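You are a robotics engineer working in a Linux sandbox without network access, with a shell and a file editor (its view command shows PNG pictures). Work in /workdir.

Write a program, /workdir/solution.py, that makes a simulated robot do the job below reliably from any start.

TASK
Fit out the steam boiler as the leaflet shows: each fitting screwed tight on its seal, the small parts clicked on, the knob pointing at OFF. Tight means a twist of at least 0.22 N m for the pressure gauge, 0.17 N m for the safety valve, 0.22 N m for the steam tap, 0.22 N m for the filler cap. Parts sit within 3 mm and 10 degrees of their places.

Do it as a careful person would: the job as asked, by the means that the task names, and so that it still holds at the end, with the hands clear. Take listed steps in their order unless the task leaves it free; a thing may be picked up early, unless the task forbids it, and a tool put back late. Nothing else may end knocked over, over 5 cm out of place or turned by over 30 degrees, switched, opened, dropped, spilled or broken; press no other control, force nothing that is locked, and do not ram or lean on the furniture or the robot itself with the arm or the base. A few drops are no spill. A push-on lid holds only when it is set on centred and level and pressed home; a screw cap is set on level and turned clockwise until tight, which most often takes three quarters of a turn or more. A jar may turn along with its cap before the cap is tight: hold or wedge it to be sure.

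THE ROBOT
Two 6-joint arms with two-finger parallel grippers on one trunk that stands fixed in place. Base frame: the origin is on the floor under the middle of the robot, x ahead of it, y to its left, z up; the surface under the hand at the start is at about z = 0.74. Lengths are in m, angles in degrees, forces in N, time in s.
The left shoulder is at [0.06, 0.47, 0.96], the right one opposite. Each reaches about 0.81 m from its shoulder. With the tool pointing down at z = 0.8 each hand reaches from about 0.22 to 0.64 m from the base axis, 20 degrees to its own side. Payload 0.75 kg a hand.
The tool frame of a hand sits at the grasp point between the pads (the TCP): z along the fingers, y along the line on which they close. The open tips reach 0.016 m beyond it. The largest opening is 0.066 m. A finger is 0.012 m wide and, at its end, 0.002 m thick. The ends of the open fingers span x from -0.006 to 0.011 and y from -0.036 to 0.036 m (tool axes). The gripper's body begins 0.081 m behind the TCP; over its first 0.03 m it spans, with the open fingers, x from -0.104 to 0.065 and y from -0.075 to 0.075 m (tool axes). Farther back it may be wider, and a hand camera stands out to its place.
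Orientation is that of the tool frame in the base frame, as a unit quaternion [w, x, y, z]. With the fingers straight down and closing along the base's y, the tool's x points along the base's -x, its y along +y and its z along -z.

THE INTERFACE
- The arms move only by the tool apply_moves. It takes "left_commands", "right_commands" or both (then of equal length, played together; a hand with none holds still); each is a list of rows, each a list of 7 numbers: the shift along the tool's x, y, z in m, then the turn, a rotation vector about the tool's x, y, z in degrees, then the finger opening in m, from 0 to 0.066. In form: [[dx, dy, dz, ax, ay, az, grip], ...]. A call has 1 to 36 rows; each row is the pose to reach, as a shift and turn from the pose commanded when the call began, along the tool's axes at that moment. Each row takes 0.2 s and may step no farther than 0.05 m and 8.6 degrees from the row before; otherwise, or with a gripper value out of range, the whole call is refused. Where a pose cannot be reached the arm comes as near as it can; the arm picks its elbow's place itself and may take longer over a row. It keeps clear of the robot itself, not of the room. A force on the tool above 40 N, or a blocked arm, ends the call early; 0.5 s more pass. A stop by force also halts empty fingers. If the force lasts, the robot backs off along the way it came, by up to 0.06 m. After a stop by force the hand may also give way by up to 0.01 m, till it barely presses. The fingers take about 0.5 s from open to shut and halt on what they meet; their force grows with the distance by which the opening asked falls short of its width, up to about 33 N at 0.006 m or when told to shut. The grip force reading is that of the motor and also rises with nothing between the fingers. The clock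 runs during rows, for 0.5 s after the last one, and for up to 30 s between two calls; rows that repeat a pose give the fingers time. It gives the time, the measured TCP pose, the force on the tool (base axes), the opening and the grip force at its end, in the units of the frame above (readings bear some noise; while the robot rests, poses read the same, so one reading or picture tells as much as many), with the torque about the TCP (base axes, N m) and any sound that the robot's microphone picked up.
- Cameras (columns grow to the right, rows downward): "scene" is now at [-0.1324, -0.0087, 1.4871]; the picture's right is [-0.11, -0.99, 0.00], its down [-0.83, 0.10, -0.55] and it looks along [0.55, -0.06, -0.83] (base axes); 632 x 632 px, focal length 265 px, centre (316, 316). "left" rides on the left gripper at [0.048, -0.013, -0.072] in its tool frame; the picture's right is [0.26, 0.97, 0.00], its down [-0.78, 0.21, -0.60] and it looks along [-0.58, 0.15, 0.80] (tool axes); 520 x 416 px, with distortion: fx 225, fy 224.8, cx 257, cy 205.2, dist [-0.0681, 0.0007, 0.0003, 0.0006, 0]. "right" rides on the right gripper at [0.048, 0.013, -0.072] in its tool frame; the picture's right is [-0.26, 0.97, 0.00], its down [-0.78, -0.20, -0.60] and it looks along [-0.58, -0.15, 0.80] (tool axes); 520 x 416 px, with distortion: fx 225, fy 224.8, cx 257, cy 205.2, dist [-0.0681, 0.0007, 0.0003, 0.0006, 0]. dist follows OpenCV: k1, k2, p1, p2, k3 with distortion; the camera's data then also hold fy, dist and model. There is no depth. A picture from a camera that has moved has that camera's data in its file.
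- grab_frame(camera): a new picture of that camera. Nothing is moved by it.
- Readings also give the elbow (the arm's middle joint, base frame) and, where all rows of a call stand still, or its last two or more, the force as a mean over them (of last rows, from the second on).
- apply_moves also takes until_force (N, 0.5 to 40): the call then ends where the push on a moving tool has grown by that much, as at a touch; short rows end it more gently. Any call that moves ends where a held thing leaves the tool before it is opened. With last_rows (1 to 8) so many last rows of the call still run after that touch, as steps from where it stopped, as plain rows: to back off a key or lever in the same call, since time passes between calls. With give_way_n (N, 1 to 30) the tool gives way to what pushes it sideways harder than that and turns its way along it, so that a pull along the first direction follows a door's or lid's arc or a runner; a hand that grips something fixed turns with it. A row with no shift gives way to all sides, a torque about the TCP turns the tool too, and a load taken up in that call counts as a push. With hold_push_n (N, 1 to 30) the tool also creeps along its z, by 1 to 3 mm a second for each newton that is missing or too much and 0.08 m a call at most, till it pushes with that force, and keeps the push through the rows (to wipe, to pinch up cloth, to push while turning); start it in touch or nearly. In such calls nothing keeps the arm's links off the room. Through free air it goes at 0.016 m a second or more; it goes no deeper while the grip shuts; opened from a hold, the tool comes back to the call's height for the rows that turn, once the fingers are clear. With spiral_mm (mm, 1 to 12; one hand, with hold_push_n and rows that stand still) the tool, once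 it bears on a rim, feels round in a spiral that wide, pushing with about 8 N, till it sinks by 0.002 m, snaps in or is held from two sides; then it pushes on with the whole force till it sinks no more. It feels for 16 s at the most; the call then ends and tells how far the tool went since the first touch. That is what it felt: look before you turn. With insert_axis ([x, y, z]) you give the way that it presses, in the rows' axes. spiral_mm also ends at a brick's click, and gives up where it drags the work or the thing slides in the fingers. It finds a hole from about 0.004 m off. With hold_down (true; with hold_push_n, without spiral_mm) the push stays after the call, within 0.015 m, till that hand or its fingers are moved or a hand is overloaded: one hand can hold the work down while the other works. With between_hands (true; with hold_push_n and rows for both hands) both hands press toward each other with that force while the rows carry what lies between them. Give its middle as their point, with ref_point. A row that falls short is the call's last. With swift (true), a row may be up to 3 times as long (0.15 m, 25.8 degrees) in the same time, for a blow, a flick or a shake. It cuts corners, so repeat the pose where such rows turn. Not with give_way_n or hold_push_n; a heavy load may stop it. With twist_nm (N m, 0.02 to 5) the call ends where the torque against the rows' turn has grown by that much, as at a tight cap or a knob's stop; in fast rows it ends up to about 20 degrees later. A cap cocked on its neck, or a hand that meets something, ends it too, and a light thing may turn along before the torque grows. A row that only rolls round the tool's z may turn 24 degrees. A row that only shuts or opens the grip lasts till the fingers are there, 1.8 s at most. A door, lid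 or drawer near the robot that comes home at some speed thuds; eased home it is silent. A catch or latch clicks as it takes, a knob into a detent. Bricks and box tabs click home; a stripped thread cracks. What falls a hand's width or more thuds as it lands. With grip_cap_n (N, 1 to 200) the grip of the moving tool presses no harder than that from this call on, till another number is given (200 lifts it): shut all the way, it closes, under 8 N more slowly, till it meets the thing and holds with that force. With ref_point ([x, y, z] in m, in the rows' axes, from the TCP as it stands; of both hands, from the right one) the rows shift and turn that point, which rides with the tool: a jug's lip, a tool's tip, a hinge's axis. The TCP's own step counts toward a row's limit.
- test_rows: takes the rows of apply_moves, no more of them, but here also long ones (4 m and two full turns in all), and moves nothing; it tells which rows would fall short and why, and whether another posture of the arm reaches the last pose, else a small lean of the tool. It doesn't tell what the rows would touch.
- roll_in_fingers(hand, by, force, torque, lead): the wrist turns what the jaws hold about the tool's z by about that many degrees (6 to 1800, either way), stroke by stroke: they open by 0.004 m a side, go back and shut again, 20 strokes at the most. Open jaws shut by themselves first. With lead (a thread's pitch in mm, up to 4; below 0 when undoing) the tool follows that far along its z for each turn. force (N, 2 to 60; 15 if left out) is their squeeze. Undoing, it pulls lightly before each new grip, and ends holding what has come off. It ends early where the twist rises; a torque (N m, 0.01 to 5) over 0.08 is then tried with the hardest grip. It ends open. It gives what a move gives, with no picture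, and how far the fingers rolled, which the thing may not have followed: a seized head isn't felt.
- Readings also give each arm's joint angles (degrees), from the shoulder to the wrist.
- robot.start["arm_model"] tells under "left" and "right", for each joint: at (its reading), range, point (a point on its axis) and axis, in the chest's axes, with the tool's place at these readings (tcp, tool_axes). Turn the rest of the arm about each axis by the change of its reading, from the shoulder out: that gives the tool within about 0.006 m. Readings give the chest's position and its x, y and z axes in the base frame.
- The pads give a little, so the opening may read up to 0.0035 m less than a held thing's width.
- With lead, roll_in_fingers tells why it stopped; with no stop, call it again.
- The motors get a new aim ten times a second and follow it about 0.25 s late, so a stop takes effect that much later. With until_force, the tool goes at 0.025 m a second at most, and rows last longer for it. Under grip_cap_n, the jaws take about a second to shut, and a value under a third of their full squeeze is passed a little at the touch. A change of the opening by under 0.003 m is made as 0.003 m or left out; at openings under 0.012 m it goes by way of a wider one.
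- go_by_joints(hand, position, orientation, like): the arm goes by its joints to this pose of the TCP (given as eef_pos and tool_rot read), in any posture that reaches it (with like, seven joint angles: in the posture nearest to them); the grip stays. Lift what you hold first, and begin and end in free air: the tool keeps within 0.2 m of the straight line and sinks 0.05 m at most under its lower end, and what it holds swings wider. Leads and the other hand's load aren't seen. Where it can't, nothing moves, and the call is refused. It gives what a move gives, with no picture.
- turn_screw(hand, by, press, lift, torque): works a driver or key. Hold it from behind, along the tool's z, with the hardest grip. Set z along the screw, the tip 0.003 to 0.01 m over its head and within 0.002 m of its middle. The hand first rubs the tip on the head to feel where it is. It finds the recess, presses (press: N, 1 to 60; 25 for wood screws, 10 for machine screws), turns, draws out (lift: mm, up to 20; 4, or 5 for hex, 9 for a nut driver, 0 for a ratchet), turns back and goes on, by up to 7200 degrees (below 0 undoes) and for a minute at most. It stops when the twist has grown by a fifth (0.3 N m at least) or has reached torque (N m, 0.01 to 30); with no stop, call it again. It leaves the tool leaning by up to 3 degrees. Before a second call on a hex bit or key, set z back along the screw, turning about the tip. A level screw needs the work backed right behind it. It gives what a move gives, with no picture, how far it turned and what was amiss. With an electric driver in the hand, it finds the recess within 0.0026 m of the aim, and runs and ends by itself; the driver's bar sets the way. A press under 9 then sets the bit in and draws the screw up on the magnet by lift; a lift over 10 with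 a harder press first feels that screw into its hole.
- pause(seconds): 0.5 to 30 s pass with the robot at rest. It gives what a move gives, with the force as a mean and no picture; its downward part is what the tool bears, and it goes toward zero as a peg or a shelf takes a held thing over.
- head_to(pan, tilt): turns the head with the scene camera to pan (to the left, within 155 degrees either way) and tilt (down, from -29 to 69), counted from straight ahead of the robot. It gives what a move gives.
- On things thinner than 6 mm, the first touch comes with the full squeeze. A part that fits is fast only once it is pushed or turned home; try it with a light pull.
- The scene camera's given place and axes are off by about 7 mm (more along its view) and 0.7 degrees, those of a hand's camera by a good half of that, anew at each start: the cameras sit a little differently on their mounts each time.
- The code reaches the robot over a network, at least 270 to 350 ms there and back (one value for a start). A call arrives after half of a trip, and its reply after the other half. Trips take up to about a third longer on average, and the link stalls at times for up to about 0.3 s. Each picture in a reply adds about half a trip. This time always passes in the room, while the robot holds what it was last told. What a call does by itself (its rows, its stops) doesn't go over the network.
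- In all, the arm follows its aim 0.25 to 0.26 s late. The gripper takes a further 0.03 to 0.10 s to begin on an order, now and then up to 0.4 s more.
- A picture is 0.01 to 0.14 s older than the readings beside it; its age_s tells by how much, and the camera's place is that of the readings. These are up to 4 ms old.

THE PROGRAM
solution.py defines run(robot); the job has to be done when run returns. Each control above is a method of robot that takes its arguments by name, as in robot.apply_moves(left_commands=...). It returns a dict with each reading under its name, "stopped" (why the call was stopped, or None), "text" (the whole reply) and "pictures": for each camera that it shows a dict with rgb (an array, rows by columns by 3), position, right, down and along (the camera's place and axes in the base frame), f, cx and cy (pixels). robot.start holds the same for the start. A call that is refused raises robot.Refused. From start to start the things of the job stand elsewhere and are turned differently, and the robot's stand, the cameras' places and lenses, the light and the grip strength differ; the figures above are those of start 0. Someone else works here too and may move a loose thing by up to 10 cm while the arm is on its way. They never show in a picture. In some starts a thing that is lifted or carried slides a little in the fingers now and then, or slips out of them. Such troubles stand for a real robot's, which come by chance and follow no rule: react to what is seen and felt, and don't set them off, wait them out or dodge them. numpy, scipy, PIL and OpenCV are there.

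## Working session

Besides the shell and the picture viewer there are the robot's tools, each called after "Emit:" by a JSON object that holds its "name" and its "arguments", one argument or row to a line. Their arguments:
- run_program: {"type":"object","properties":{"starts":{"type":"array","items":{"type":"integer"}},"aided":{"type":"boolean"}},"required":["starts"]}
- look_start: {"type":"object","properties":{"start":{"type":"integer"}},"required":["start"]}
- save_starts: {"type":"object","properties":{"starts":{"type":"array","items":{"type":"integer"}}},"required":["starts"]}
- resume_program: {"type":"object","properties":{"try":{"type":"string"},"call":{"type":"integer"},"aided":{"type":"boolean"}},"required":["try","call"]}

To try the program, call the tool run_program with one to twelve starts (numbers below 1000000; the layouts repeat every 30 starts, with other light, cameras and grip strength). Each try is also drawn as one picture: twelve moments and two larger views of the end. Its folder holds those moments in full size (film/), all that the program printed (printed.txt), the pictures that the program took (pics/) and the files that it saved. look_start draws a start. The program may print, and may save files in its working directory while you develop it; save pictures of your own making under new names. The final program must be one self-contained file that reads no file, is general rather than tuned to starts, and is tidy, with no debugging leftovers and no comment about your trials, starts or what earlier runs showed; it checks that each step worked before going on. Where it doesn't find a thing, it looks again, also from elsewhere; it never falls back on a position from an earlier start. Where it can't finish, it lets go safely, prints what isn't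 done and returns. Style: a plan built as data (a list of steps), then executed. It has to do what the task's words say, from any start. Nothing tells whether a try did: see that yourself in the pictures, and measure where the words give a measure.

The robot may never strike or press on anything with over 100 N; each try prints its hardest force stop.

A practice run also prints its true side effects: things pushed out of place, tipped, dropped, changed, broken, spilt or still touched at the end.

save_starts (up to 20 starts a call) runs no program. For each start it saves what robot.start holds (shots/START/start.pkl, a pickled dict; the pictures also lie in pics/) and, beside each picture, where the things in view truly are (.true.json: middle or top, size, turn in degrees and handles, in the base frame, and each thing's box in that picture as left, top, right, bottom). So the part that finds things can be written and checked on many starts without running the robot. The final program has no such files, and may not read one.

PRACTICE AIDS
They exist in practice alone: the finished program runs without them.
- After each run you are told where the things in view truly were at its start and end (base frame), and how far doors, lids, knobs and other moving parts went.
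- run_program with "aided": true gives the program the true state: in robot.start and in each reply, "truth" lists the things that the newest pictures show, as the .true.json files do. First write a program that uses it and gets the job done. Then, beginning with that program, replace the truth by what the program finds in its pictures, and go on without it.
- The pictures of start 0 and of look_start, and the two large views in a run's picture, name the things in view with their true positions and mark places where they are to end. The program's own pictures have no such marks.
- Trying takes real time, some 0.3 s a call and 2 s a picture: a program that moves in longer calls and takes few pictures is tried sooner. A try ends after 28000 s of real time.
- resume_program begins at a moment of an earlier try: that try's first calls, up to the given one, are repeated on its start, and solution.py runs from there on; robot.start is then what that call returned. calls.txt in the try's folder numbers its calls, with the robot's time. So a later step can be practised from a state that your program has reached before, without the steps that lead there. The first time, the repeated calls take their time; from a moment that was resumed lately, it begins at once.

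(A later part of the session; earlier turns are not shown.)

```bash
cd /workdir; cat src/d_solids.py src/e_vision.py src/f_things.py
```

```text
# ---------------------------------------------------------------------------- shapes, as cameras see them

RED, GREEN, BLUE, BRASS, STEEL, GREY, BLACK, WHITE, PALE, WOOD, VAGUE, HOLE, NOTHING = range(13)


class Solid:
    """A convex body of one material, lofted through rings of corner points."""

    def __init__(self, rings, material):
        a = np.asarray(rings, float)
        b = np.roll(a, -1, 1)
        count, sides = a.shape[:2]
        self.material, self.rings, self.corners = material, a, a.reshape(-1, 3)
        self.centre = self.corners.mean(0)
        self.radius = norm(self.corners - self.centre, axis=1).max()
        caps = [np.cross(a[i], b[i]).sum(0) for i in (0, -1)]
        normals = unit(np.vstack([np.cross(b[1:] - a[:-1], a[1:] - b[:-1]).reshape(-1, 3), caps]))
        on_face = np.vstack([((a[1:] + b[:-1]) / 2).reshape(-1, 3), a[0, 0], a[-1, 0]])
        self.normals = normals * np.sign(((on_face - self.centre) * normals).sum(1))[:, None]
        self.offsets = (self.normals * on_face).sum(1)
        walls = np.arange((count - 1) * sides).reshape(count - 1, sides)
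        bands = np.vstack([np.full(sides, walls.size), walls, np.full(sides, walls.size + 1)])
        self.start = np.vstack([a.reshape(-1, 3), a[:-1].reshape(-1, 3)])
        self.end = np.vstack([b.reshape(-1, 3), a[1:].reshape(-1, 3)])
        self.faces = np.c_[np.r_[bands[:-1].ravel(), walls.ravel()],
                           np.r_[bands[1:].ravel(), np.roll(walls, 1, 1).ravel()]]

    def moved(self, T):
        return Solid(apply(T, self.rings), self.material)

    def hit(self, eye, rays):
        """Distance along each unit ray to this solid, infinite where the ray misses it."""
        slope = rays @ self.normals.T + 1e-12
        t = (self.offsets - self.normals @ eye) / slope
        enter = np.where(slope < 0, t, -np.inf).max(1)
        leave = np.where(slope > 0, t, np.inf).min(1)
        return np.where((enter < leave) & (enter > 0), enter, np.inf)

    def outline(self, eye):
        """Start, end and outward direction of the edges that bound this solid as seen from the eye."""
        front = self.normals @ eye > self.offsets
        edges = front[self.faces[:, 0]] != front[self.faces[:, 1]]
        return self.start[edges], self.end[edges], self.normals[self.faces[edges]].sum(1)


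def lathe(material, profile, at=(0, 0), sides=24, phase=0.0, frame=None):
    """A turned solid from (radius, height) pairs in mm; with few sides, a prism."""
    angles = np.radians(phase + np.arange(sides) * 360 / sides)
    grow = 1 + 3.3 / sides ** 2 if sides > 10 else 1.0
    rings = np.array([np.c_[at[0] + r * grow * np.cos(angles), at[1] + r * grow * np.sin(angles),
                            np.full(sides, z)] for r, z in profile]) * MM
    return Solid(rings if frame is None else apply(frame, rings), material)


def drum(material, radius, low, high, chamfer=0.0, **placing):
    top = [(radius, high - chamfer), (radius - chamfer, high)] if chamfer else [(radius, high)]
    return lathe(material, [(radius, low)] + top, **placing)


def loft(material, *sections):
    """A solid through rectangles, each given as (x span, y span, height) in mm."""
    return Solid(np.array([[(x[0], y[0], z), (x[1], y[0], z), (x[1], y[1], z), (x[0], y[1], z)]
                           for x, y, z in sections]) * MM, material)


def block(material, x, y, z):
    return loft(material, (x, y, z[0]), (x, y, z[1]))


def washer(material, inner, outer, height, pieces=18):
    """The pieces of a flat ring, from sizes in mm."""
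    angles = np.linspace(0, 2 * np.pi, pieces + 1)
    spokes = np.c_[np.cos(angles), np.sin(angles), 0 * angles] * (1 + 3.3 / pieces ** 2)
    return [Solid((np.array([inner * a, outer * a, outer * b, inner * b]) + [[[0, 0, 0]], [[0, 0, height]]]) * MM,
                  material) for a, b in zip(spokes, spokes[1:])]


def within_cone(centres, radii, rays):
    """Which balls each ray from the origin passes through: one row for a ball."""
    along = np.maximum(centres @ rays.T, 0)
    return (centres ** 2).sum(-1)[..., None] - along ** 2 < np.square(radii)[..., None]


class Shape:
    """Solids that move as one."""

    def __init__(self, *solids):
        self.solids = solids
        self.centres = np.array([solid.centre for solid in solids])
        self.radii = np.array([solid.radius for solid in solids])
        self.corners = np.vstack([solid.corners for solid in solids])
        self.centre = (self.corners.min(0) + self.corners.max(0)) / 2
        self.radius = norm(self.corners - self.centre, axis=1).max()

    def squashed(self, across, squash):
        """This shape, which is a ring's, made that much narrower along a direction."""
        spokes = [unit(solid.rings * [1, 1, 0]) for solid in self.solids]
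        return Shape(*(Solid(solid.rings + squash * out * (0.5 - (out @ across)[..., None] ** 2), solid.material)
                       for solid, out in zip(self.solids, spokes)))

    @cached_property
    def skin(self):
        """Points spread evenly over the open faces, with their normals and materials; the length
        of a normal is the point's weight, which makes small patches of a colour count for more."""
        rng, samples = np.random.default_rng(0), []
        hulls = [ConvexHull(solid.corners) for solid in self.solids]
        density = 300 / sum(hull.area for hull in hulls)
        for solid, hull in zip(self.solids, hulls):
            a, b, c = np.moveaxis(solid.corners[hull.simplices], 1, 0)
            areas = np.cumsum(norm(np.cross(b - a, c - a), axis=1)) / 2 * density
            faces = np.searchsorted(areas, np.arange(rng.random(), areas[-1]))
            points = np.einsum('nk,nkd->nd', rng.dirichlet([1, 1, 1], len(faces)), solid.corners[hull.simplices[faces]])
            samples.append(np.c_[points, hull.equations[faces, :3], np.full(len(faces), solid.material)])
        samples = np.vstack(samples)
        outside = samples[:, :3] + 0.02 * MM * samples[:, 3:6]
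        buried = np.any([(outside @ solid.normals.T < solid.offsets).all(1) for solid in self.solids], 0)
        samples = samples[~buried & (samples[:, 6] < VAGUE)]
        materials = samples[:, 6].astype(int)
        return samples[:, :3], samples[:, 3:6] / np.sqrt(np.bincount(materials)[materials, None] + 3), materials


def cast(bodies, rays):
    """Distance and material of what each ray meets first; bodies are (shape, pose in the camera's frame)."""
    distance, material = np.full(len(rays), np.inf), np.full(len(rays), NOTHING)
    for shape, T in bodies:
        near = np.flatnonzero(within_cone(apply(T, shape.centre), shape.radius, rays))
        if not len(near):
            continue
        eye, local = -T[:3, 3] @ T[:3, :3], rays[near] @ T[:3, :3]
        for solid, passes in zip(shape.solids, within_cone(shape.centres - eye, shape.radii, local)):
            if passes.any():
                t, which = solid.hit(eye, local[passes]), near[passes]
                closer = t < distance[which]
                distance[which[closer]], material[which[closer]] = t[closer], solid.material
    return distance, material


# ---------------------------------------------------------------------------- fitting shapes to pictures

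TONES = np.array([(1 / 3, 1 / 3, 1 / 3), (1, -1, 0), (0.5, 0.5, -1)])


def material_maps(rgb):
    """For each material, how much each pixel looks like it, from 0 to 255."""
    r, g, b = cv2.split(cv2.GaussianBlur(rgb.astype(np.float32) / 255, (0, 0), 0.7))
    high, low = np.maximum(np.maximum(r, g), b), np.minimum(np.minimum(r, g), b)
    scale = high + 0.06
    red = ramp((r - g - np.maximum(g - b, 0)) / scale, 0.18, 0.36)
    yellow = (g - b) / (g + 0.03)
    gleam = ramp(g / scale, 0.82, 0.88) * ramp(yellow, 0.08, 0.18) * ramp(r, 0.8, 0.95)
    brass = np.maximum(ramp(yellow, 0.41, 0.55) * (r > 0.9 * g) * (r < 2.2 * g), gleam)
    colourless = ramp((high - low + 0.5 * (r - b)) / scale, 0.42, 0.24)
    brown = ramp((r - b) / scale, 0.15, 0.3) * (1 - red) * (1 - brass) * (r > g)
    level = np.quantile(r[brown > 0.9], 0.5) if (brown > 0.9).any() else 0.5
    level = np.clip(level, 0.38, 0.62)
    grey = colourless * ramp(high, 0.13, 0.24)
    dark = np.maximum(ramp(high, 0.27, 0.17), ramp(high / cv2.blur(scale, (15, 15)), 0.72, 0.52))
    black = np.maximum(colourless * ramp(high, 0.75, 0.45), 0.8 * dark * (1 - brass) * (1 - red))
    maps = {RED: red, GREEN: ramp((g - np.maximum(r, b)) / scale, 0.05, 0.22), BLUE: ramp((b - r) / scale, 0.25, 0.45),
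            BRASS: brass, STEEL: grey, GREY: grey, BLACK: black,
            WHITE: colourless * ramp(low, 0.5, 0.72), PALE: colourless * ramp(low / level, 0.7, 0.95),
            WOOD: brown * ramp(r / level, 1.25, 1.5), VAGUE: 0 * r, HOLE: 0 * r, NOTHING: brown * (1 - black)}
    return np.array([(maps[material] * 255).astype(np.uint8) for material in range(NOTHING + 1)])


class View:
    """One picture and the lens that took it."""

    def __init__(self, picture):
        self.rgb = np.ascontiguousarray(picture['rgb'], np.uint8)
        self.size = np.array(self.rgb.shape[1::-1])
        self.focal = np.array([picture['f'], picture.get('fy', picture['f'])])
        self.middle = np.array([picture['cx'], picture['cy']])
        self.distortion = picture.get('dist', np.zeros(5))
        self.maps = material_maps(self.rgb)

    def project(self, points):
        x, y = np.moveaxis(points[..., :2] / np.maximum(points[..., 2:], 1e-3), -1, 0)
        k1, k2, p1, p2 = self.distortion[:4]
        square = np.minimum(x * x + y * y, 3.6)
        radial = 1 + square * (k1 + k2 * square)
        return np.stack([x * radial + 2 * p1 * x * y + p2 * (square + 2 * x * x),
                         y * radial + 2 * p2 * x * y + p1 * (square + 2 * y * y)], -1) * self.focal + self.middle

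    def rays(self, pixels):
        rays = np.c_[(pixels - self.middle) / self.focal, np.ones(len(pixels))]
        for _ in range(8):
            rays[:, :2] += (pixels - self.project(rays)) / self.focal
        return unit(rays)

    def contains(self, pixels, border=4):
        return ((pixels > border) & (pixels < self.size - 1 - border)).all(-1)

    def cells(self, pixels, cell=1):
        """Row and column indices of the cells that hold these pixels."""
        index = ((np.clip(pixels, 0, self.size - 1) + 0.5) / cell).astype(int)
        return index[..., 1], index[..., 0]

    def likeness(self, materials, pixels):
        return self.maps[(materials, *self.cells(pixels))] / 255


class Backdrop:
    """What the known bodies hide in a view, and which colours they account for."""
    CELL = 4

    def __init__(self, view, bodies):
        columns, rows = -(-view.size // self.CELL)
        pixels = (np.mgrid[:rows, :columns][::-1].reshape(2, -1).T + 0.5) * self.CELL - 0.5
        distance, material = (a.reshape(rows, columns) for a in cast(bodies, view.rays(pixels)))
        self.view, self.distance = view, distance
        colourless = (STEEL, GREY, BLACK, WHITE, PALE)
        self.fresh = np.array([cv2.erode((~np.isin(material, colourless if kind in colourless else kind))
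                                         .astype(np.uint8), np.ones((3, 3))) for kind in range(NOTHING + 1)])

    def evidence(self, points, materials):
        """For points in the camera's frame: whether each would show, and whether its material shows there."""
        pixels = self.view.project(points)
        cells = self.view.cells(pixels, self.CELL)
        shows = self.view.contains(pixels) & (self.distance[cells] > norm(points, axis=-1) * 0.95 - 0.004)
        return shows * self.fresh[(materials, *cells)], self.view.likeness(materials, pixels)

    def overlap(self, shape, poses):
        """How well the shape, at each pose, covers pixels of its own colours: 1 at best, 0 where unseen."""
        points, normals, materials = shape.skin
        points = apply(poses, points)
        facing = np.maximum(-(normals @ np.swapaxes(poses[:, :3, :3], 1, 2) * unit(points)).sum(-1), 0)
        shows, likeness = self.evidence(points, materials)
        return (facing * shows * (likeness - 0.35) / 0.65).sum(1) / (facing.sum(1) + 1e-9)


def search(score, covariance, seeds=None, rounds=8):
    """The parameters that score best near any of the seeds, bred from the best so far in ever smaller steps."""
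    rng = np.random.default_rng(0)
    root = np.linalg.cholesky(covariance)
    seeds = np.zeros((1, len(root))) if seeds is None else seeds
    kept = np.c_[np.zeros(seeds.shape), seeds, score(seeds)]
    for i in range(rounds):
        young = np.resize(kept, (max(160, 3 * len(kept)), kept.shape[1]))
        z, seed = np.split(young[:, :-1], 2, axis=1)
        z += rng.normal(size=z.shape) * (rng.random(z.shape) < 0.6) * 1.2 * 0.7 ** i
        young[:, -1] = score(seed + z @ root.T) - 0.006 * (z ** 2).sum(1)
        kept = np.vstack([kept, young])
        kept = kept[np.argsort(-kept[:, -1])[:max(4, 32 >> i // 2)]]
    z, seed = np.split(kept[0, :-1], 2)
    return seed + root @ z, kept[0, -1]


class Outline:
    """The open outline of a shape in a view, and the picture's edges that lie nearest to it."""

    def __init__(self, view, shape, T, others, reach):
        eye = -T[:3, 3] @ T[:3, :3]
        edges = [solid.outline(eye) for solid in shape.solids]
        inner = np.repeat([solid.material for solid in shape.solids], [len(edge[0]) for edge in edges])
        start, end, outward = (np.vstack(column) for column in zip(*edges))
        start, end, outward = apply(T, start), apply(T, end), outward @ T[:3, :3].T
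        lengths = norm(np.cross(unit(start), unit(end)), axis=1) * view.focal[0]
        marks = np.arange(1.0, lengths.sum(), max(2.5, lengths.sum() / 700))
        i = np.searchsorted(np.cumsum(lengths), marks)
        points = end[i] + ((np.cumsum(lengths)[i] - marks) / lengths[i])[:, None] * (start - end)[i]
        framed = view.contains(view.project(points)) & (points[:, 2] > 0.55 * norm(points[:, :2], axis=1))
        points, i = points[framed], i[framed]
        side = unit(np.cross(points, (end - start)[i]))
        side *= np.sign((side * outward[i]).sum(1) + 1e-12)[:, None] / view.focal[0]
        rays = np.vstack([unit(unit(points) + k * side) for k in (-1.5, 0.3, 1.5)])
        distance, material = (a.reshape(3, -1) for a in cast([(shape, T)] + others, rays))
        depth = norm(points, axis=1)
        alone = (material[1] == material[2]) | (material[1] == VAGUE)
        open_ = (material[0] == inner[i]) & (material[2] != inner[i]) & alone \
            & (distance[1] > depth - 0.0015) & (distance[2] > depth - 0.006)
        self.points, self.count = points[open_], open_.sum()
        if self.count:
            self.match(view, unit(end - start)[i][open_], side[open_], inner[i][open_], material[2][open_], reach)

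    def match(self, view, tangent, side, inner, outer, reach):
        pixels = view.project(self.points)
        along = unit(view.project(self.points + 1e-4 * tangent) - pixels)
< truncated lines 281-313 >
...ce and the outlines."""
    prior = np.linalg.inv(covariance)
    x = np.zeros(len(prior)) if x is None else x
    probe = np.sqrt(np.diag(covariance)) * 1e-3
    for reach in reaches:
        outlines, terms = [], []
        for view, shape, place, others in targets:
            poses = place(np.vstack([x, x + np.diag(probe)]))
            outlines.append(Outline(view, shape, poses[0], others, reach))
            if outlines[-1].count > 5:
                moves = poses[1:] @ inverse(poses[0])
                terms.append((outlines[-1], np.c_[moves[:, :3, 3], turn_of(moves[:, :3, :3])].T / probe))
        twists = [np.zeros(6) for _ in terms]
        for width in (0.8, 0.5, 0.35, 0.3):
            information, pull, sums = prior.copy(), -prior @ x, []
            for (outline, chain), twist in zip(terms, twists):
                weight = outline.weight / (1 + ((outline.rates @ twist - outline.offset) / (width * reach)) ** 2) ** 2
                H, g = outline.rates.T @ (weight[:, None] * outline.rates), outline.rates.T @ (weight * outline.offset)
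                soften = np.linalg.inv(np.eye(6) + H @ VIEW_DOUBT)
                sums.append((soften @ H, soften @ g))
                information += chain.T @ sums[-1][0] @ chain
                pull += chain.T @ sums[-1][1]
            step = np.linalg.solve(information, pull)
            twists = [chain @ step + VIEW_DOUBT @ (g - H @ chain @ step) for (_, chain), (H, g) in zip(terms, sums)]
        x = x + step
    return x, np.linalg.inv(information), outlines


def agreement(outlines):
    """The share of the outlines that the pictures bear out."""
    return sum(outline.support for outline in outlines) / (sum(outline.count for outline in outlines) + 10)


def vary(T, centre, x):
    """T turned about its own z by x[6], then nudged by x[:6] about a centre given in its own frame."""
    return nudge(T, x[..., :6], apply(T, centre)) @ rot('z', x[..., 6])


# ---------------------------------------------------------------------------- the things of the job
# Sizes are in mm. A part's frame lies at its lower end, z along its axis; the boiler's on its top face.

BOILER_HEIGHT = 0.100
STUDS = {'GAUGE': (100, 13.6, 4.8, 2.2), 'SAFETY': (0, 15.15, 6.45, 3.75), 'STEAM': (-100, 16.85, 8.2, 5.4)}
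SITES = {'WATER': (-36, 100), 'OUTLET': (-36, -105), 'red post': (-10, 30), 'green post': (-56, 30),
         'knob pin': (-39, -35), **{name: (56, stud[0]) for name, stud in STUDS.items()}}


def boiler_marks():
    solids = []
    for y, hexagon, radius, bore in STUDS.values():
        solids += [drum(BRASS, hexagon, 0, 4.6, at=(56, y), sides=6), drum(BRASS, radius, 4.6, 22.8, 0.65, at=(56, y)),
                   drum(HOLE, bore, 22.8, 22.85, at=(56, y), sides=14)]
    for site, colour, disc, radius in (('red post', RED, 11.9, 4.7), ('green post', GREEN, 13.4, 6.3)):
        solids += [drum(colour, disc, 0, 0.3, at=SITES[site]), drum(WHITE, radius, 0.3, 8.6, 0.65, at=SITES[site])]
    water, outlet = {'at': SITES['WATER'], 'sides': 32}, {'at': SITES['OUTLET']}
    return solids + [drum(BRASS, 25.9, 0, 4.6, **water), drum(BRASS, 19.25, 4.6, 30.8, 0.65, **water),
                     drum(BLACK, 14.15, 30.8, 30.85, **water), drum(STEEL, 2.85, 0, 11.8, 0.65, at=SITES['knob pin']),
                     drum(STEEL, 10.9, 0, 20, **outlet), drum(HOLE, 5.05, 20, 20.05, **outlet)]


BOILER_BOX = loft(GREY, ((-88, 98), (-145.6, 145.6), -86), ((-88, 98), (-145.6, 145.6), -3.4),
                  ((-84.6, 94.6), (-142.2, 142.2), 0))
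BOILER_CASE = Shape(BOILER_BOX)
BOILER_MARKS = Shape(*boiler_marks())
BOILER = Shape(BOILER_BOX, *BOILER_MARKS.solids)
BOILER_FOOT = Shape(block(BLACK, (-91, 101), (-149, 149), (-100, -74)), block(GREY, (-7, 17), (-172, 172), (-100, -94)))
BOILER_BULKS = [slab((-90, 100), (-148, 148), (-100, 0)), slab((-7, 17), (-172, 172), (-100, -93)),
                post(26, 0, 4.6, SITES['WATER']), post(19.3, 0, 31, SITES['WATER']), post(11, 0, 20, SITES['OUTLET']),
                post(4.7, 0, 8.6, SITES['red post']), post(6.3, 0, 8.6, SITES['green post']),
                post(2.9, 0, 12, SITES['knob pin'])]
for y_, hexagon_, radius_, _ in STUDS.values():
    BOILER_BULKS += [post(hexagon_, 0, 4.6, (56, y_)), post(radius_, 0, 23, (56, y_))]

LEAFLET = Shape(block(WHITE, (0, 3), (-210, 210), (0, 306)).moved(rot('y', 30)))
LEAFLET_BULK = slab((-4, 40), (-220, 220), (0, 315)).moved(rot('y', 30))
TABLE_TOP = slab((-212, 400), (-650, 650), (-200, 100))
OFF_TABLE = Shape(block(GREY, (-3000, -212), (-3000, 3000), (-110, -100)),
                  *(block(GREY, (-212, 3000), (650 * s, 3000 * s), (-110, -100)) for s in (1, -1)))
ROOM_BULKS = [slab((-300, 190), (-900, 900), (700, 850))] + [post(100, 740, 1020, (60, y)) for y in (-470, 470)]

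FINGER = [Shape(loft(BLACK, ((-26.4, 23.35), (7.13 * s, 32.9 * s), -55), ((-0.65, 9.17), (0, 1.93 * s), 16)))
          for s in (1, -1)]
KNUCKLE = [Shape(drum(BLACK, 13, 7.5 * s, 31 * s, sides=16, frame=shift(0.0166, 0, -0.0511) @ rot('x', -90)),
                 block(BLACK, (-25, 28), (7.5 * s, 32 * s), (-85, -55))) for s in (1, -1)]


AZIMUTHS = np.arange(0, 360, 15)
LEANS = np.arange(-142.5, 143, 7.5)
HALF_TIP = 4.9


class Hold:
    """A way to put the fingertips on a thing: how low on its axis they come (how high, from its lower end), how
    wide it is between them, how far past the axis they reach, by how much their line may be off the thing's y,
    and how far beside the axis they meet. With no depth, their lowest corners stand on the thing. A loose hold
    shuts only to that width. One that is rolled onto a ring's faces sets it down on its far edge, to fall flat."""

    def __init__(self, low, width, depth=5.5, skew=90, aside=0, roll=0, leans=(0, 135), loose=False, high=99):
        self.width, self.loose, self.aside, self.roll = width * MM, loose, aside, roll
        sine, cosine = np.sin(np.radians(LEANS)), np.cos(np.radians(LEANS))
        dip = depth * np.abs(cosine) + HALF_TIP * np.abs(sine) * (depth > 0)
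        self.points = TIP + np.c_[HALF_TIP * np.sign(LEANS) * (depth == 0), 0 * sine, 0 * sine - depth] * MM
        heights = np.where(np.abs(LEANS) > 90, np.minimum(low + dip, high - dip), low + dip)
        self.tools = shift(z=heights[:, None] * MM) @ rot('z', AZIMUTHS) @ shift(y=aside * MM) \
            @ (rot('x', -roll) @ rot('y', 180 - LEANS) @ shift(*-self.points.T))[:, None]
        self.fits = (np.abs(LEANS) == np.clip(np.abs(LEANS), *leans))[:, None] & (np.abs(wrap(AZIMUTHS, 180)) <= skew)
        self.any_spin, self.widest = skew == 90, 0.015 if roll else 2 * (abs(aside) - 1.5) * MM if aside else WIDE
        edge = shift(y=-aside * MM)
        drop = edge @ rot('x', roll / 2) @ inverse(edge) if roll else shift(z=max(0, 1 - low) * MM)
        self.drops = rot('z', AZIMUTHS) @ drop @ rot('z', -AZIMUTHS)

    def opening(self, play):
        return min(self.widest, self.width + 2 * play)


class Thing:
    """Something on the table: how it looks, the room it takes, and how a hand may take it."""

    def __init__(self, name, colour, solids, bulks, tilts=(0,), period=0, holds=(), squeeze=30, spanner=None):
        self.name, self.colour, self.shape, self.bulks, self.holds = name, colour, Shape(*solids), bulks, holds
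        self.tilts = tilts            # of its axis, in the poses in which it can rest; the usual one first
        self.habit = 0.1              # how much better a fit has to be to make an unusual tilt believed
        self.period = period          # its look repeats after this turn about its axis; 0 if it is round
        self.squeeze = squeeze        # N, with which it is carried
        self.spanner = spanner        # the hold with which it is pulled tight, if its first one would slip
        self.whole = self.shape       # what it looks like with all that it carries at the start
        self.middle = self.patch(colour)
        self.clues = {colour: None}   # colours that give it away, each with the part to look for if not the whole
        if colour == PALE:            # a dial may face away, and then its foot shows
            self.clues[BRASS] = Shape(*(solid for solid in solids if solid.material == BRASS))
        self.radius, _, self.height = self.shape.corners.max(0)
        self.is_ring = name in PEG_SEATS
        self.haunts = []              # poses in which it is looked for first
        self.T, self.fitted, self.jammed, self.clicked = None, False, False, False
        self.misses, self.turned = 0, 0
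        self.trying, self.failed = [], []  # the grasp in use, and those with which something went wrong
        if not self.is_ring:
            for hold in holds:
                gaps = clearance(shift(z=2) @ hold.tools, hand_balls(hold.opening(0.002)),
                                 [bulk.moved(shift(z=2)) for bulk in bulks])
                hold.fits &= gaps.reshape(hold.fits.shape) > 0

    def patch(self, colour):
        """The point on its axis round which it has this colour."""
        return UP * self.shape.skin[0][self.shape.skin[2] == colour, 2].mean()

    @property
    def centre(self):
        return apply(self.T, self.middle)

    def resting(self, tilt, x, y, floor):
        """Its pose when it rests at that tilt with its middle over x, y."""
        T = max(rot('y', tilt) @ rot('z', np.arange(0, 360, 30)) @ pose(-self.middle), key=self.lowest)
        return shift(x, y, floor - self.lowest(T)) @ T

    def surface(self, T):
        """Points on its outside at pose T, as balls of no size."""
        points = np.vstack([bulk.moved(T).surface() for bulk in self.bulks])
        return np.c_[points, np.zeros(len(points))]

    def lowest(self, T):
        return apply(T, self.shape.corners)[:, 2].min()


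def seal(name, colour, inner, outer):
    """A small ring is cradled between the fingertips, a large one taken by its wall; one that leans, by its faces."""
    if inner < 8:
        holds = [Hold(low, 2 * outer - 2.1, depth, leans=(0, 55), loose=True) for low, depth in ((-4, 6), (0.2, 3))]
    else:
        holds = [Hold(1.4, 6.5, 3, aside=s * (outer - 3.5), leans=(0, 55)) for s in (1, -1)]
    holds += [Hold(0.5, 5, 1.5, aside=s * (outer - 3), roll=s * 72, leans=(0, 0)) for s in (1, -1)]
    return Thing(name, colour, washer(colour, inner, outer, 4), [post(outer, 0, 4)], holds=holds, squeeze=20)


def lens(name, colour, radius):
    return Thing(name, colour, [drum(colour, radius, 0, 17, 0.8)], [post(radius, 0, 17)], (0, 90, 180),
                 holds=[Hold(6, 2 * radius, high=15)])


SEAL_PEGS = {'black seal': ((-35, -35), 18.2), 'green seal': ((35, -35), 7.7), 'blue seal': ((35, 40), 4.0),
             'red seal': ((-35, 40), 5.7)}
PEG_SEAT = 0.022
PEG_SEATS = {name: shift(x * MM, y * MM, PEG_SEAT) for name, ((x, y), _) in SEAL_PEGS.items()}
FITTING_PEGS = [((40, 38), 18), ((-39, 39), 7.5), ((-39, -45), 4.5), ((40, -45), 6)]
RAKES = ('safety valve', 'steam tap')  # their last hold is the one for raking
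SPOUT = shift(z=0.03) @ rot('y', 90)


def laden(board, rings):
    return Shape(*board.shape.solids, *(solid.moved(PEG_SEATS[ring.name]) for ring in rings for solid in ring.shape.solids))


def make_things():
    """Everything that lies about, in the order in which it is best looked for."""
    board = block(WOOD, (-80, 80), (-80, 80), (0, 10))
    pegs = [solid for at, radius in SEAL_PEGS.values()
            for solid in (drum(WOOD, radius + 3.7, 10, 22, at=at), drum(WOOD, radius, 22, 27.6, at=at))]
    lobes = [drum(RED, 6.4, 0, 16, at=rot('z', a)[:2, 0] * 13.6, sides=14) for a in range(0, 360, 60)]
    things = [
        Thing('seal board', WOOD, [board] + pegs, [slab((-80, 80), (-80, 80), (0, 10))]
              + [bulk for at, radius in SEAL_PEGS.values()
                 for bulk in (post(radius + 3.7, 10, 22, at), post(radius, 22, 27.6, at))], period=360),
        Thing('fitting board', WOOD, [board] + [drum(VAGUE, radius, 10, 20, at=at) for at, radius in FITTING_PEGS],
              [slab((-80, 80), (-80, 80), (0, 10))] + [post(radius, 10, 20, at) for at, radius in FITTING_PEGS],
              period=360),
        Thing('stopper stand', WOOD, [drum(WOOD, 22, 0, 20), drum(HOLE, 5, 20, 20.05)], [post(22, 0, 20)]),
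        seal('black seal', BLACK, 19.8, 25.8), seal('green seal', GREEN, 9.05, 15.05),
        seal('red seal', RED, 7.25, 13.35), seal('blue seal', BLUE, 5.55, 11.75),
        Thing('filler cap', BLACK, [drum(BLACK, 24.6, 0, 46, 0.8, sides=32)], [post(25, 0, 46)], (0, 90, 180),
              holds=[Hold(30, 49.6, 7, high=34)]),
        Thing('pressure gauge', PALE,
              [drum(BRASS, 11.5, 0, 22, sides=6, phase=30), drum(BRASS, 6.5, 22, 27.5),
               drum(VAGUE, 24.75, 27.5, 45, 1.6, sides=32), drum(PALE, 22.4, 45, 45.05, sides=32)],
              [post(11.5, 0, 27.5), post(24.8, 27.5, 45)], (0, 63, 90, 180), 60, [Hold(31, 49.5, high=43)]),
        Thing('strainer', STEEL,
              [drum(STEEL, 12.5, 0, 22), drum(STEEL, 18, 22, 24, sides=32), block(STEEL, (-7, 7), (-2.5, 2.5), (24, 38))],
              [post(12.5, 0, 22), post(18, 22, 24), slab((-7, 7), (-2.5, 2.5), (24, 38))], (0, 80), 180,
              [Hold(27.5, 5, 4.5, 0), Hold(6, 25)]),
        Thing('red handwheel', RED, [drum(RED, 20, 0, 16, sides=6)] + lobes, [post(19, 0, 16)], (0, 90, 180), 60,
              [Hold(4, 38, high=14)]),
        Thing('safety valve', BRASS,
              [drum(BRASS, 13, 0, 18, sides=6, phase=30), drum(BRASS, 10.45, 18, 30.1),
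               lathe(BRASS, [(12.5, 30.1), (12.5, 53.8), (6.3, 57)]), drum(RED, 3, 57, 62, sides=14),
               drum(RED, 6.55, 62, 66), drum(HOLE, 6.8, -0.05, 0)],
              [post(12.7, 0, 54), post(6.6, 54, 66)], (89, 0), 60,
              [Hold(40, 25), Hold(31, 25), Hold(1, 27, leans=(135, 150), high=11)], spanner=Hold(5, 27)),
        Thing('steam tap', BRASS,
              [drum(BRASS, 14.75, 0, 18, sides=6, phase=30), drum(BRASS, 12.15, 18, 45.9, 0.65),
               drum(STEEL, 2.8, 45.9, 57.5, 0.7, sides=14), drum(HOLE, 8.4, -0.05, 0),
               lathe(BRASS, [(5.1, 10), (5.2, 20), (4, 25.8)], sides=14, frame=SPOUT)],
              [post(14.5, 0, 18), post(12.2, 18, 46), post(3, 46, 58), post(5.5, 0, 26).moved(SPOUT)], (95, 0), 360,
              [Hold(37.5, 24.3), Hold(1, 30, leans=(135, 150), high=11)], spanner=Hold(5, 30.5, skew=15)),
        Thing('heat knob', BLACK,
              [drum(BLACK, 16.4, 0, 20, 0.9), block(WHITE, (0.8, 15.1), (-2.15, 2.15), (20, 20.1))],
              [post(16.4, 0, 20)], (0, 90, 180), 360, [Hold(7, 32.8, high=17)]),
        Thing('blue stopper', BLUE, [lathe(STEEL, [(3.2, 0), (4.2, 1), (4.2, 16.2)]), drum(BLUE, 10, 16.2, 36, 0.7)],
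              [post(4.2, 0, 16), post(10, 16, 36)], (91, 180), holds=[Hold(23, 20, high=33)]),
        lens('green lens', GREEN, 10), lens('red lens', RED, 8.5)]
    things = {thing.name: thing for thing in things}
    things['seal board'].whole = laden(things['seal board'], [things[name] for name in PEG_SEATS])
    return things
```

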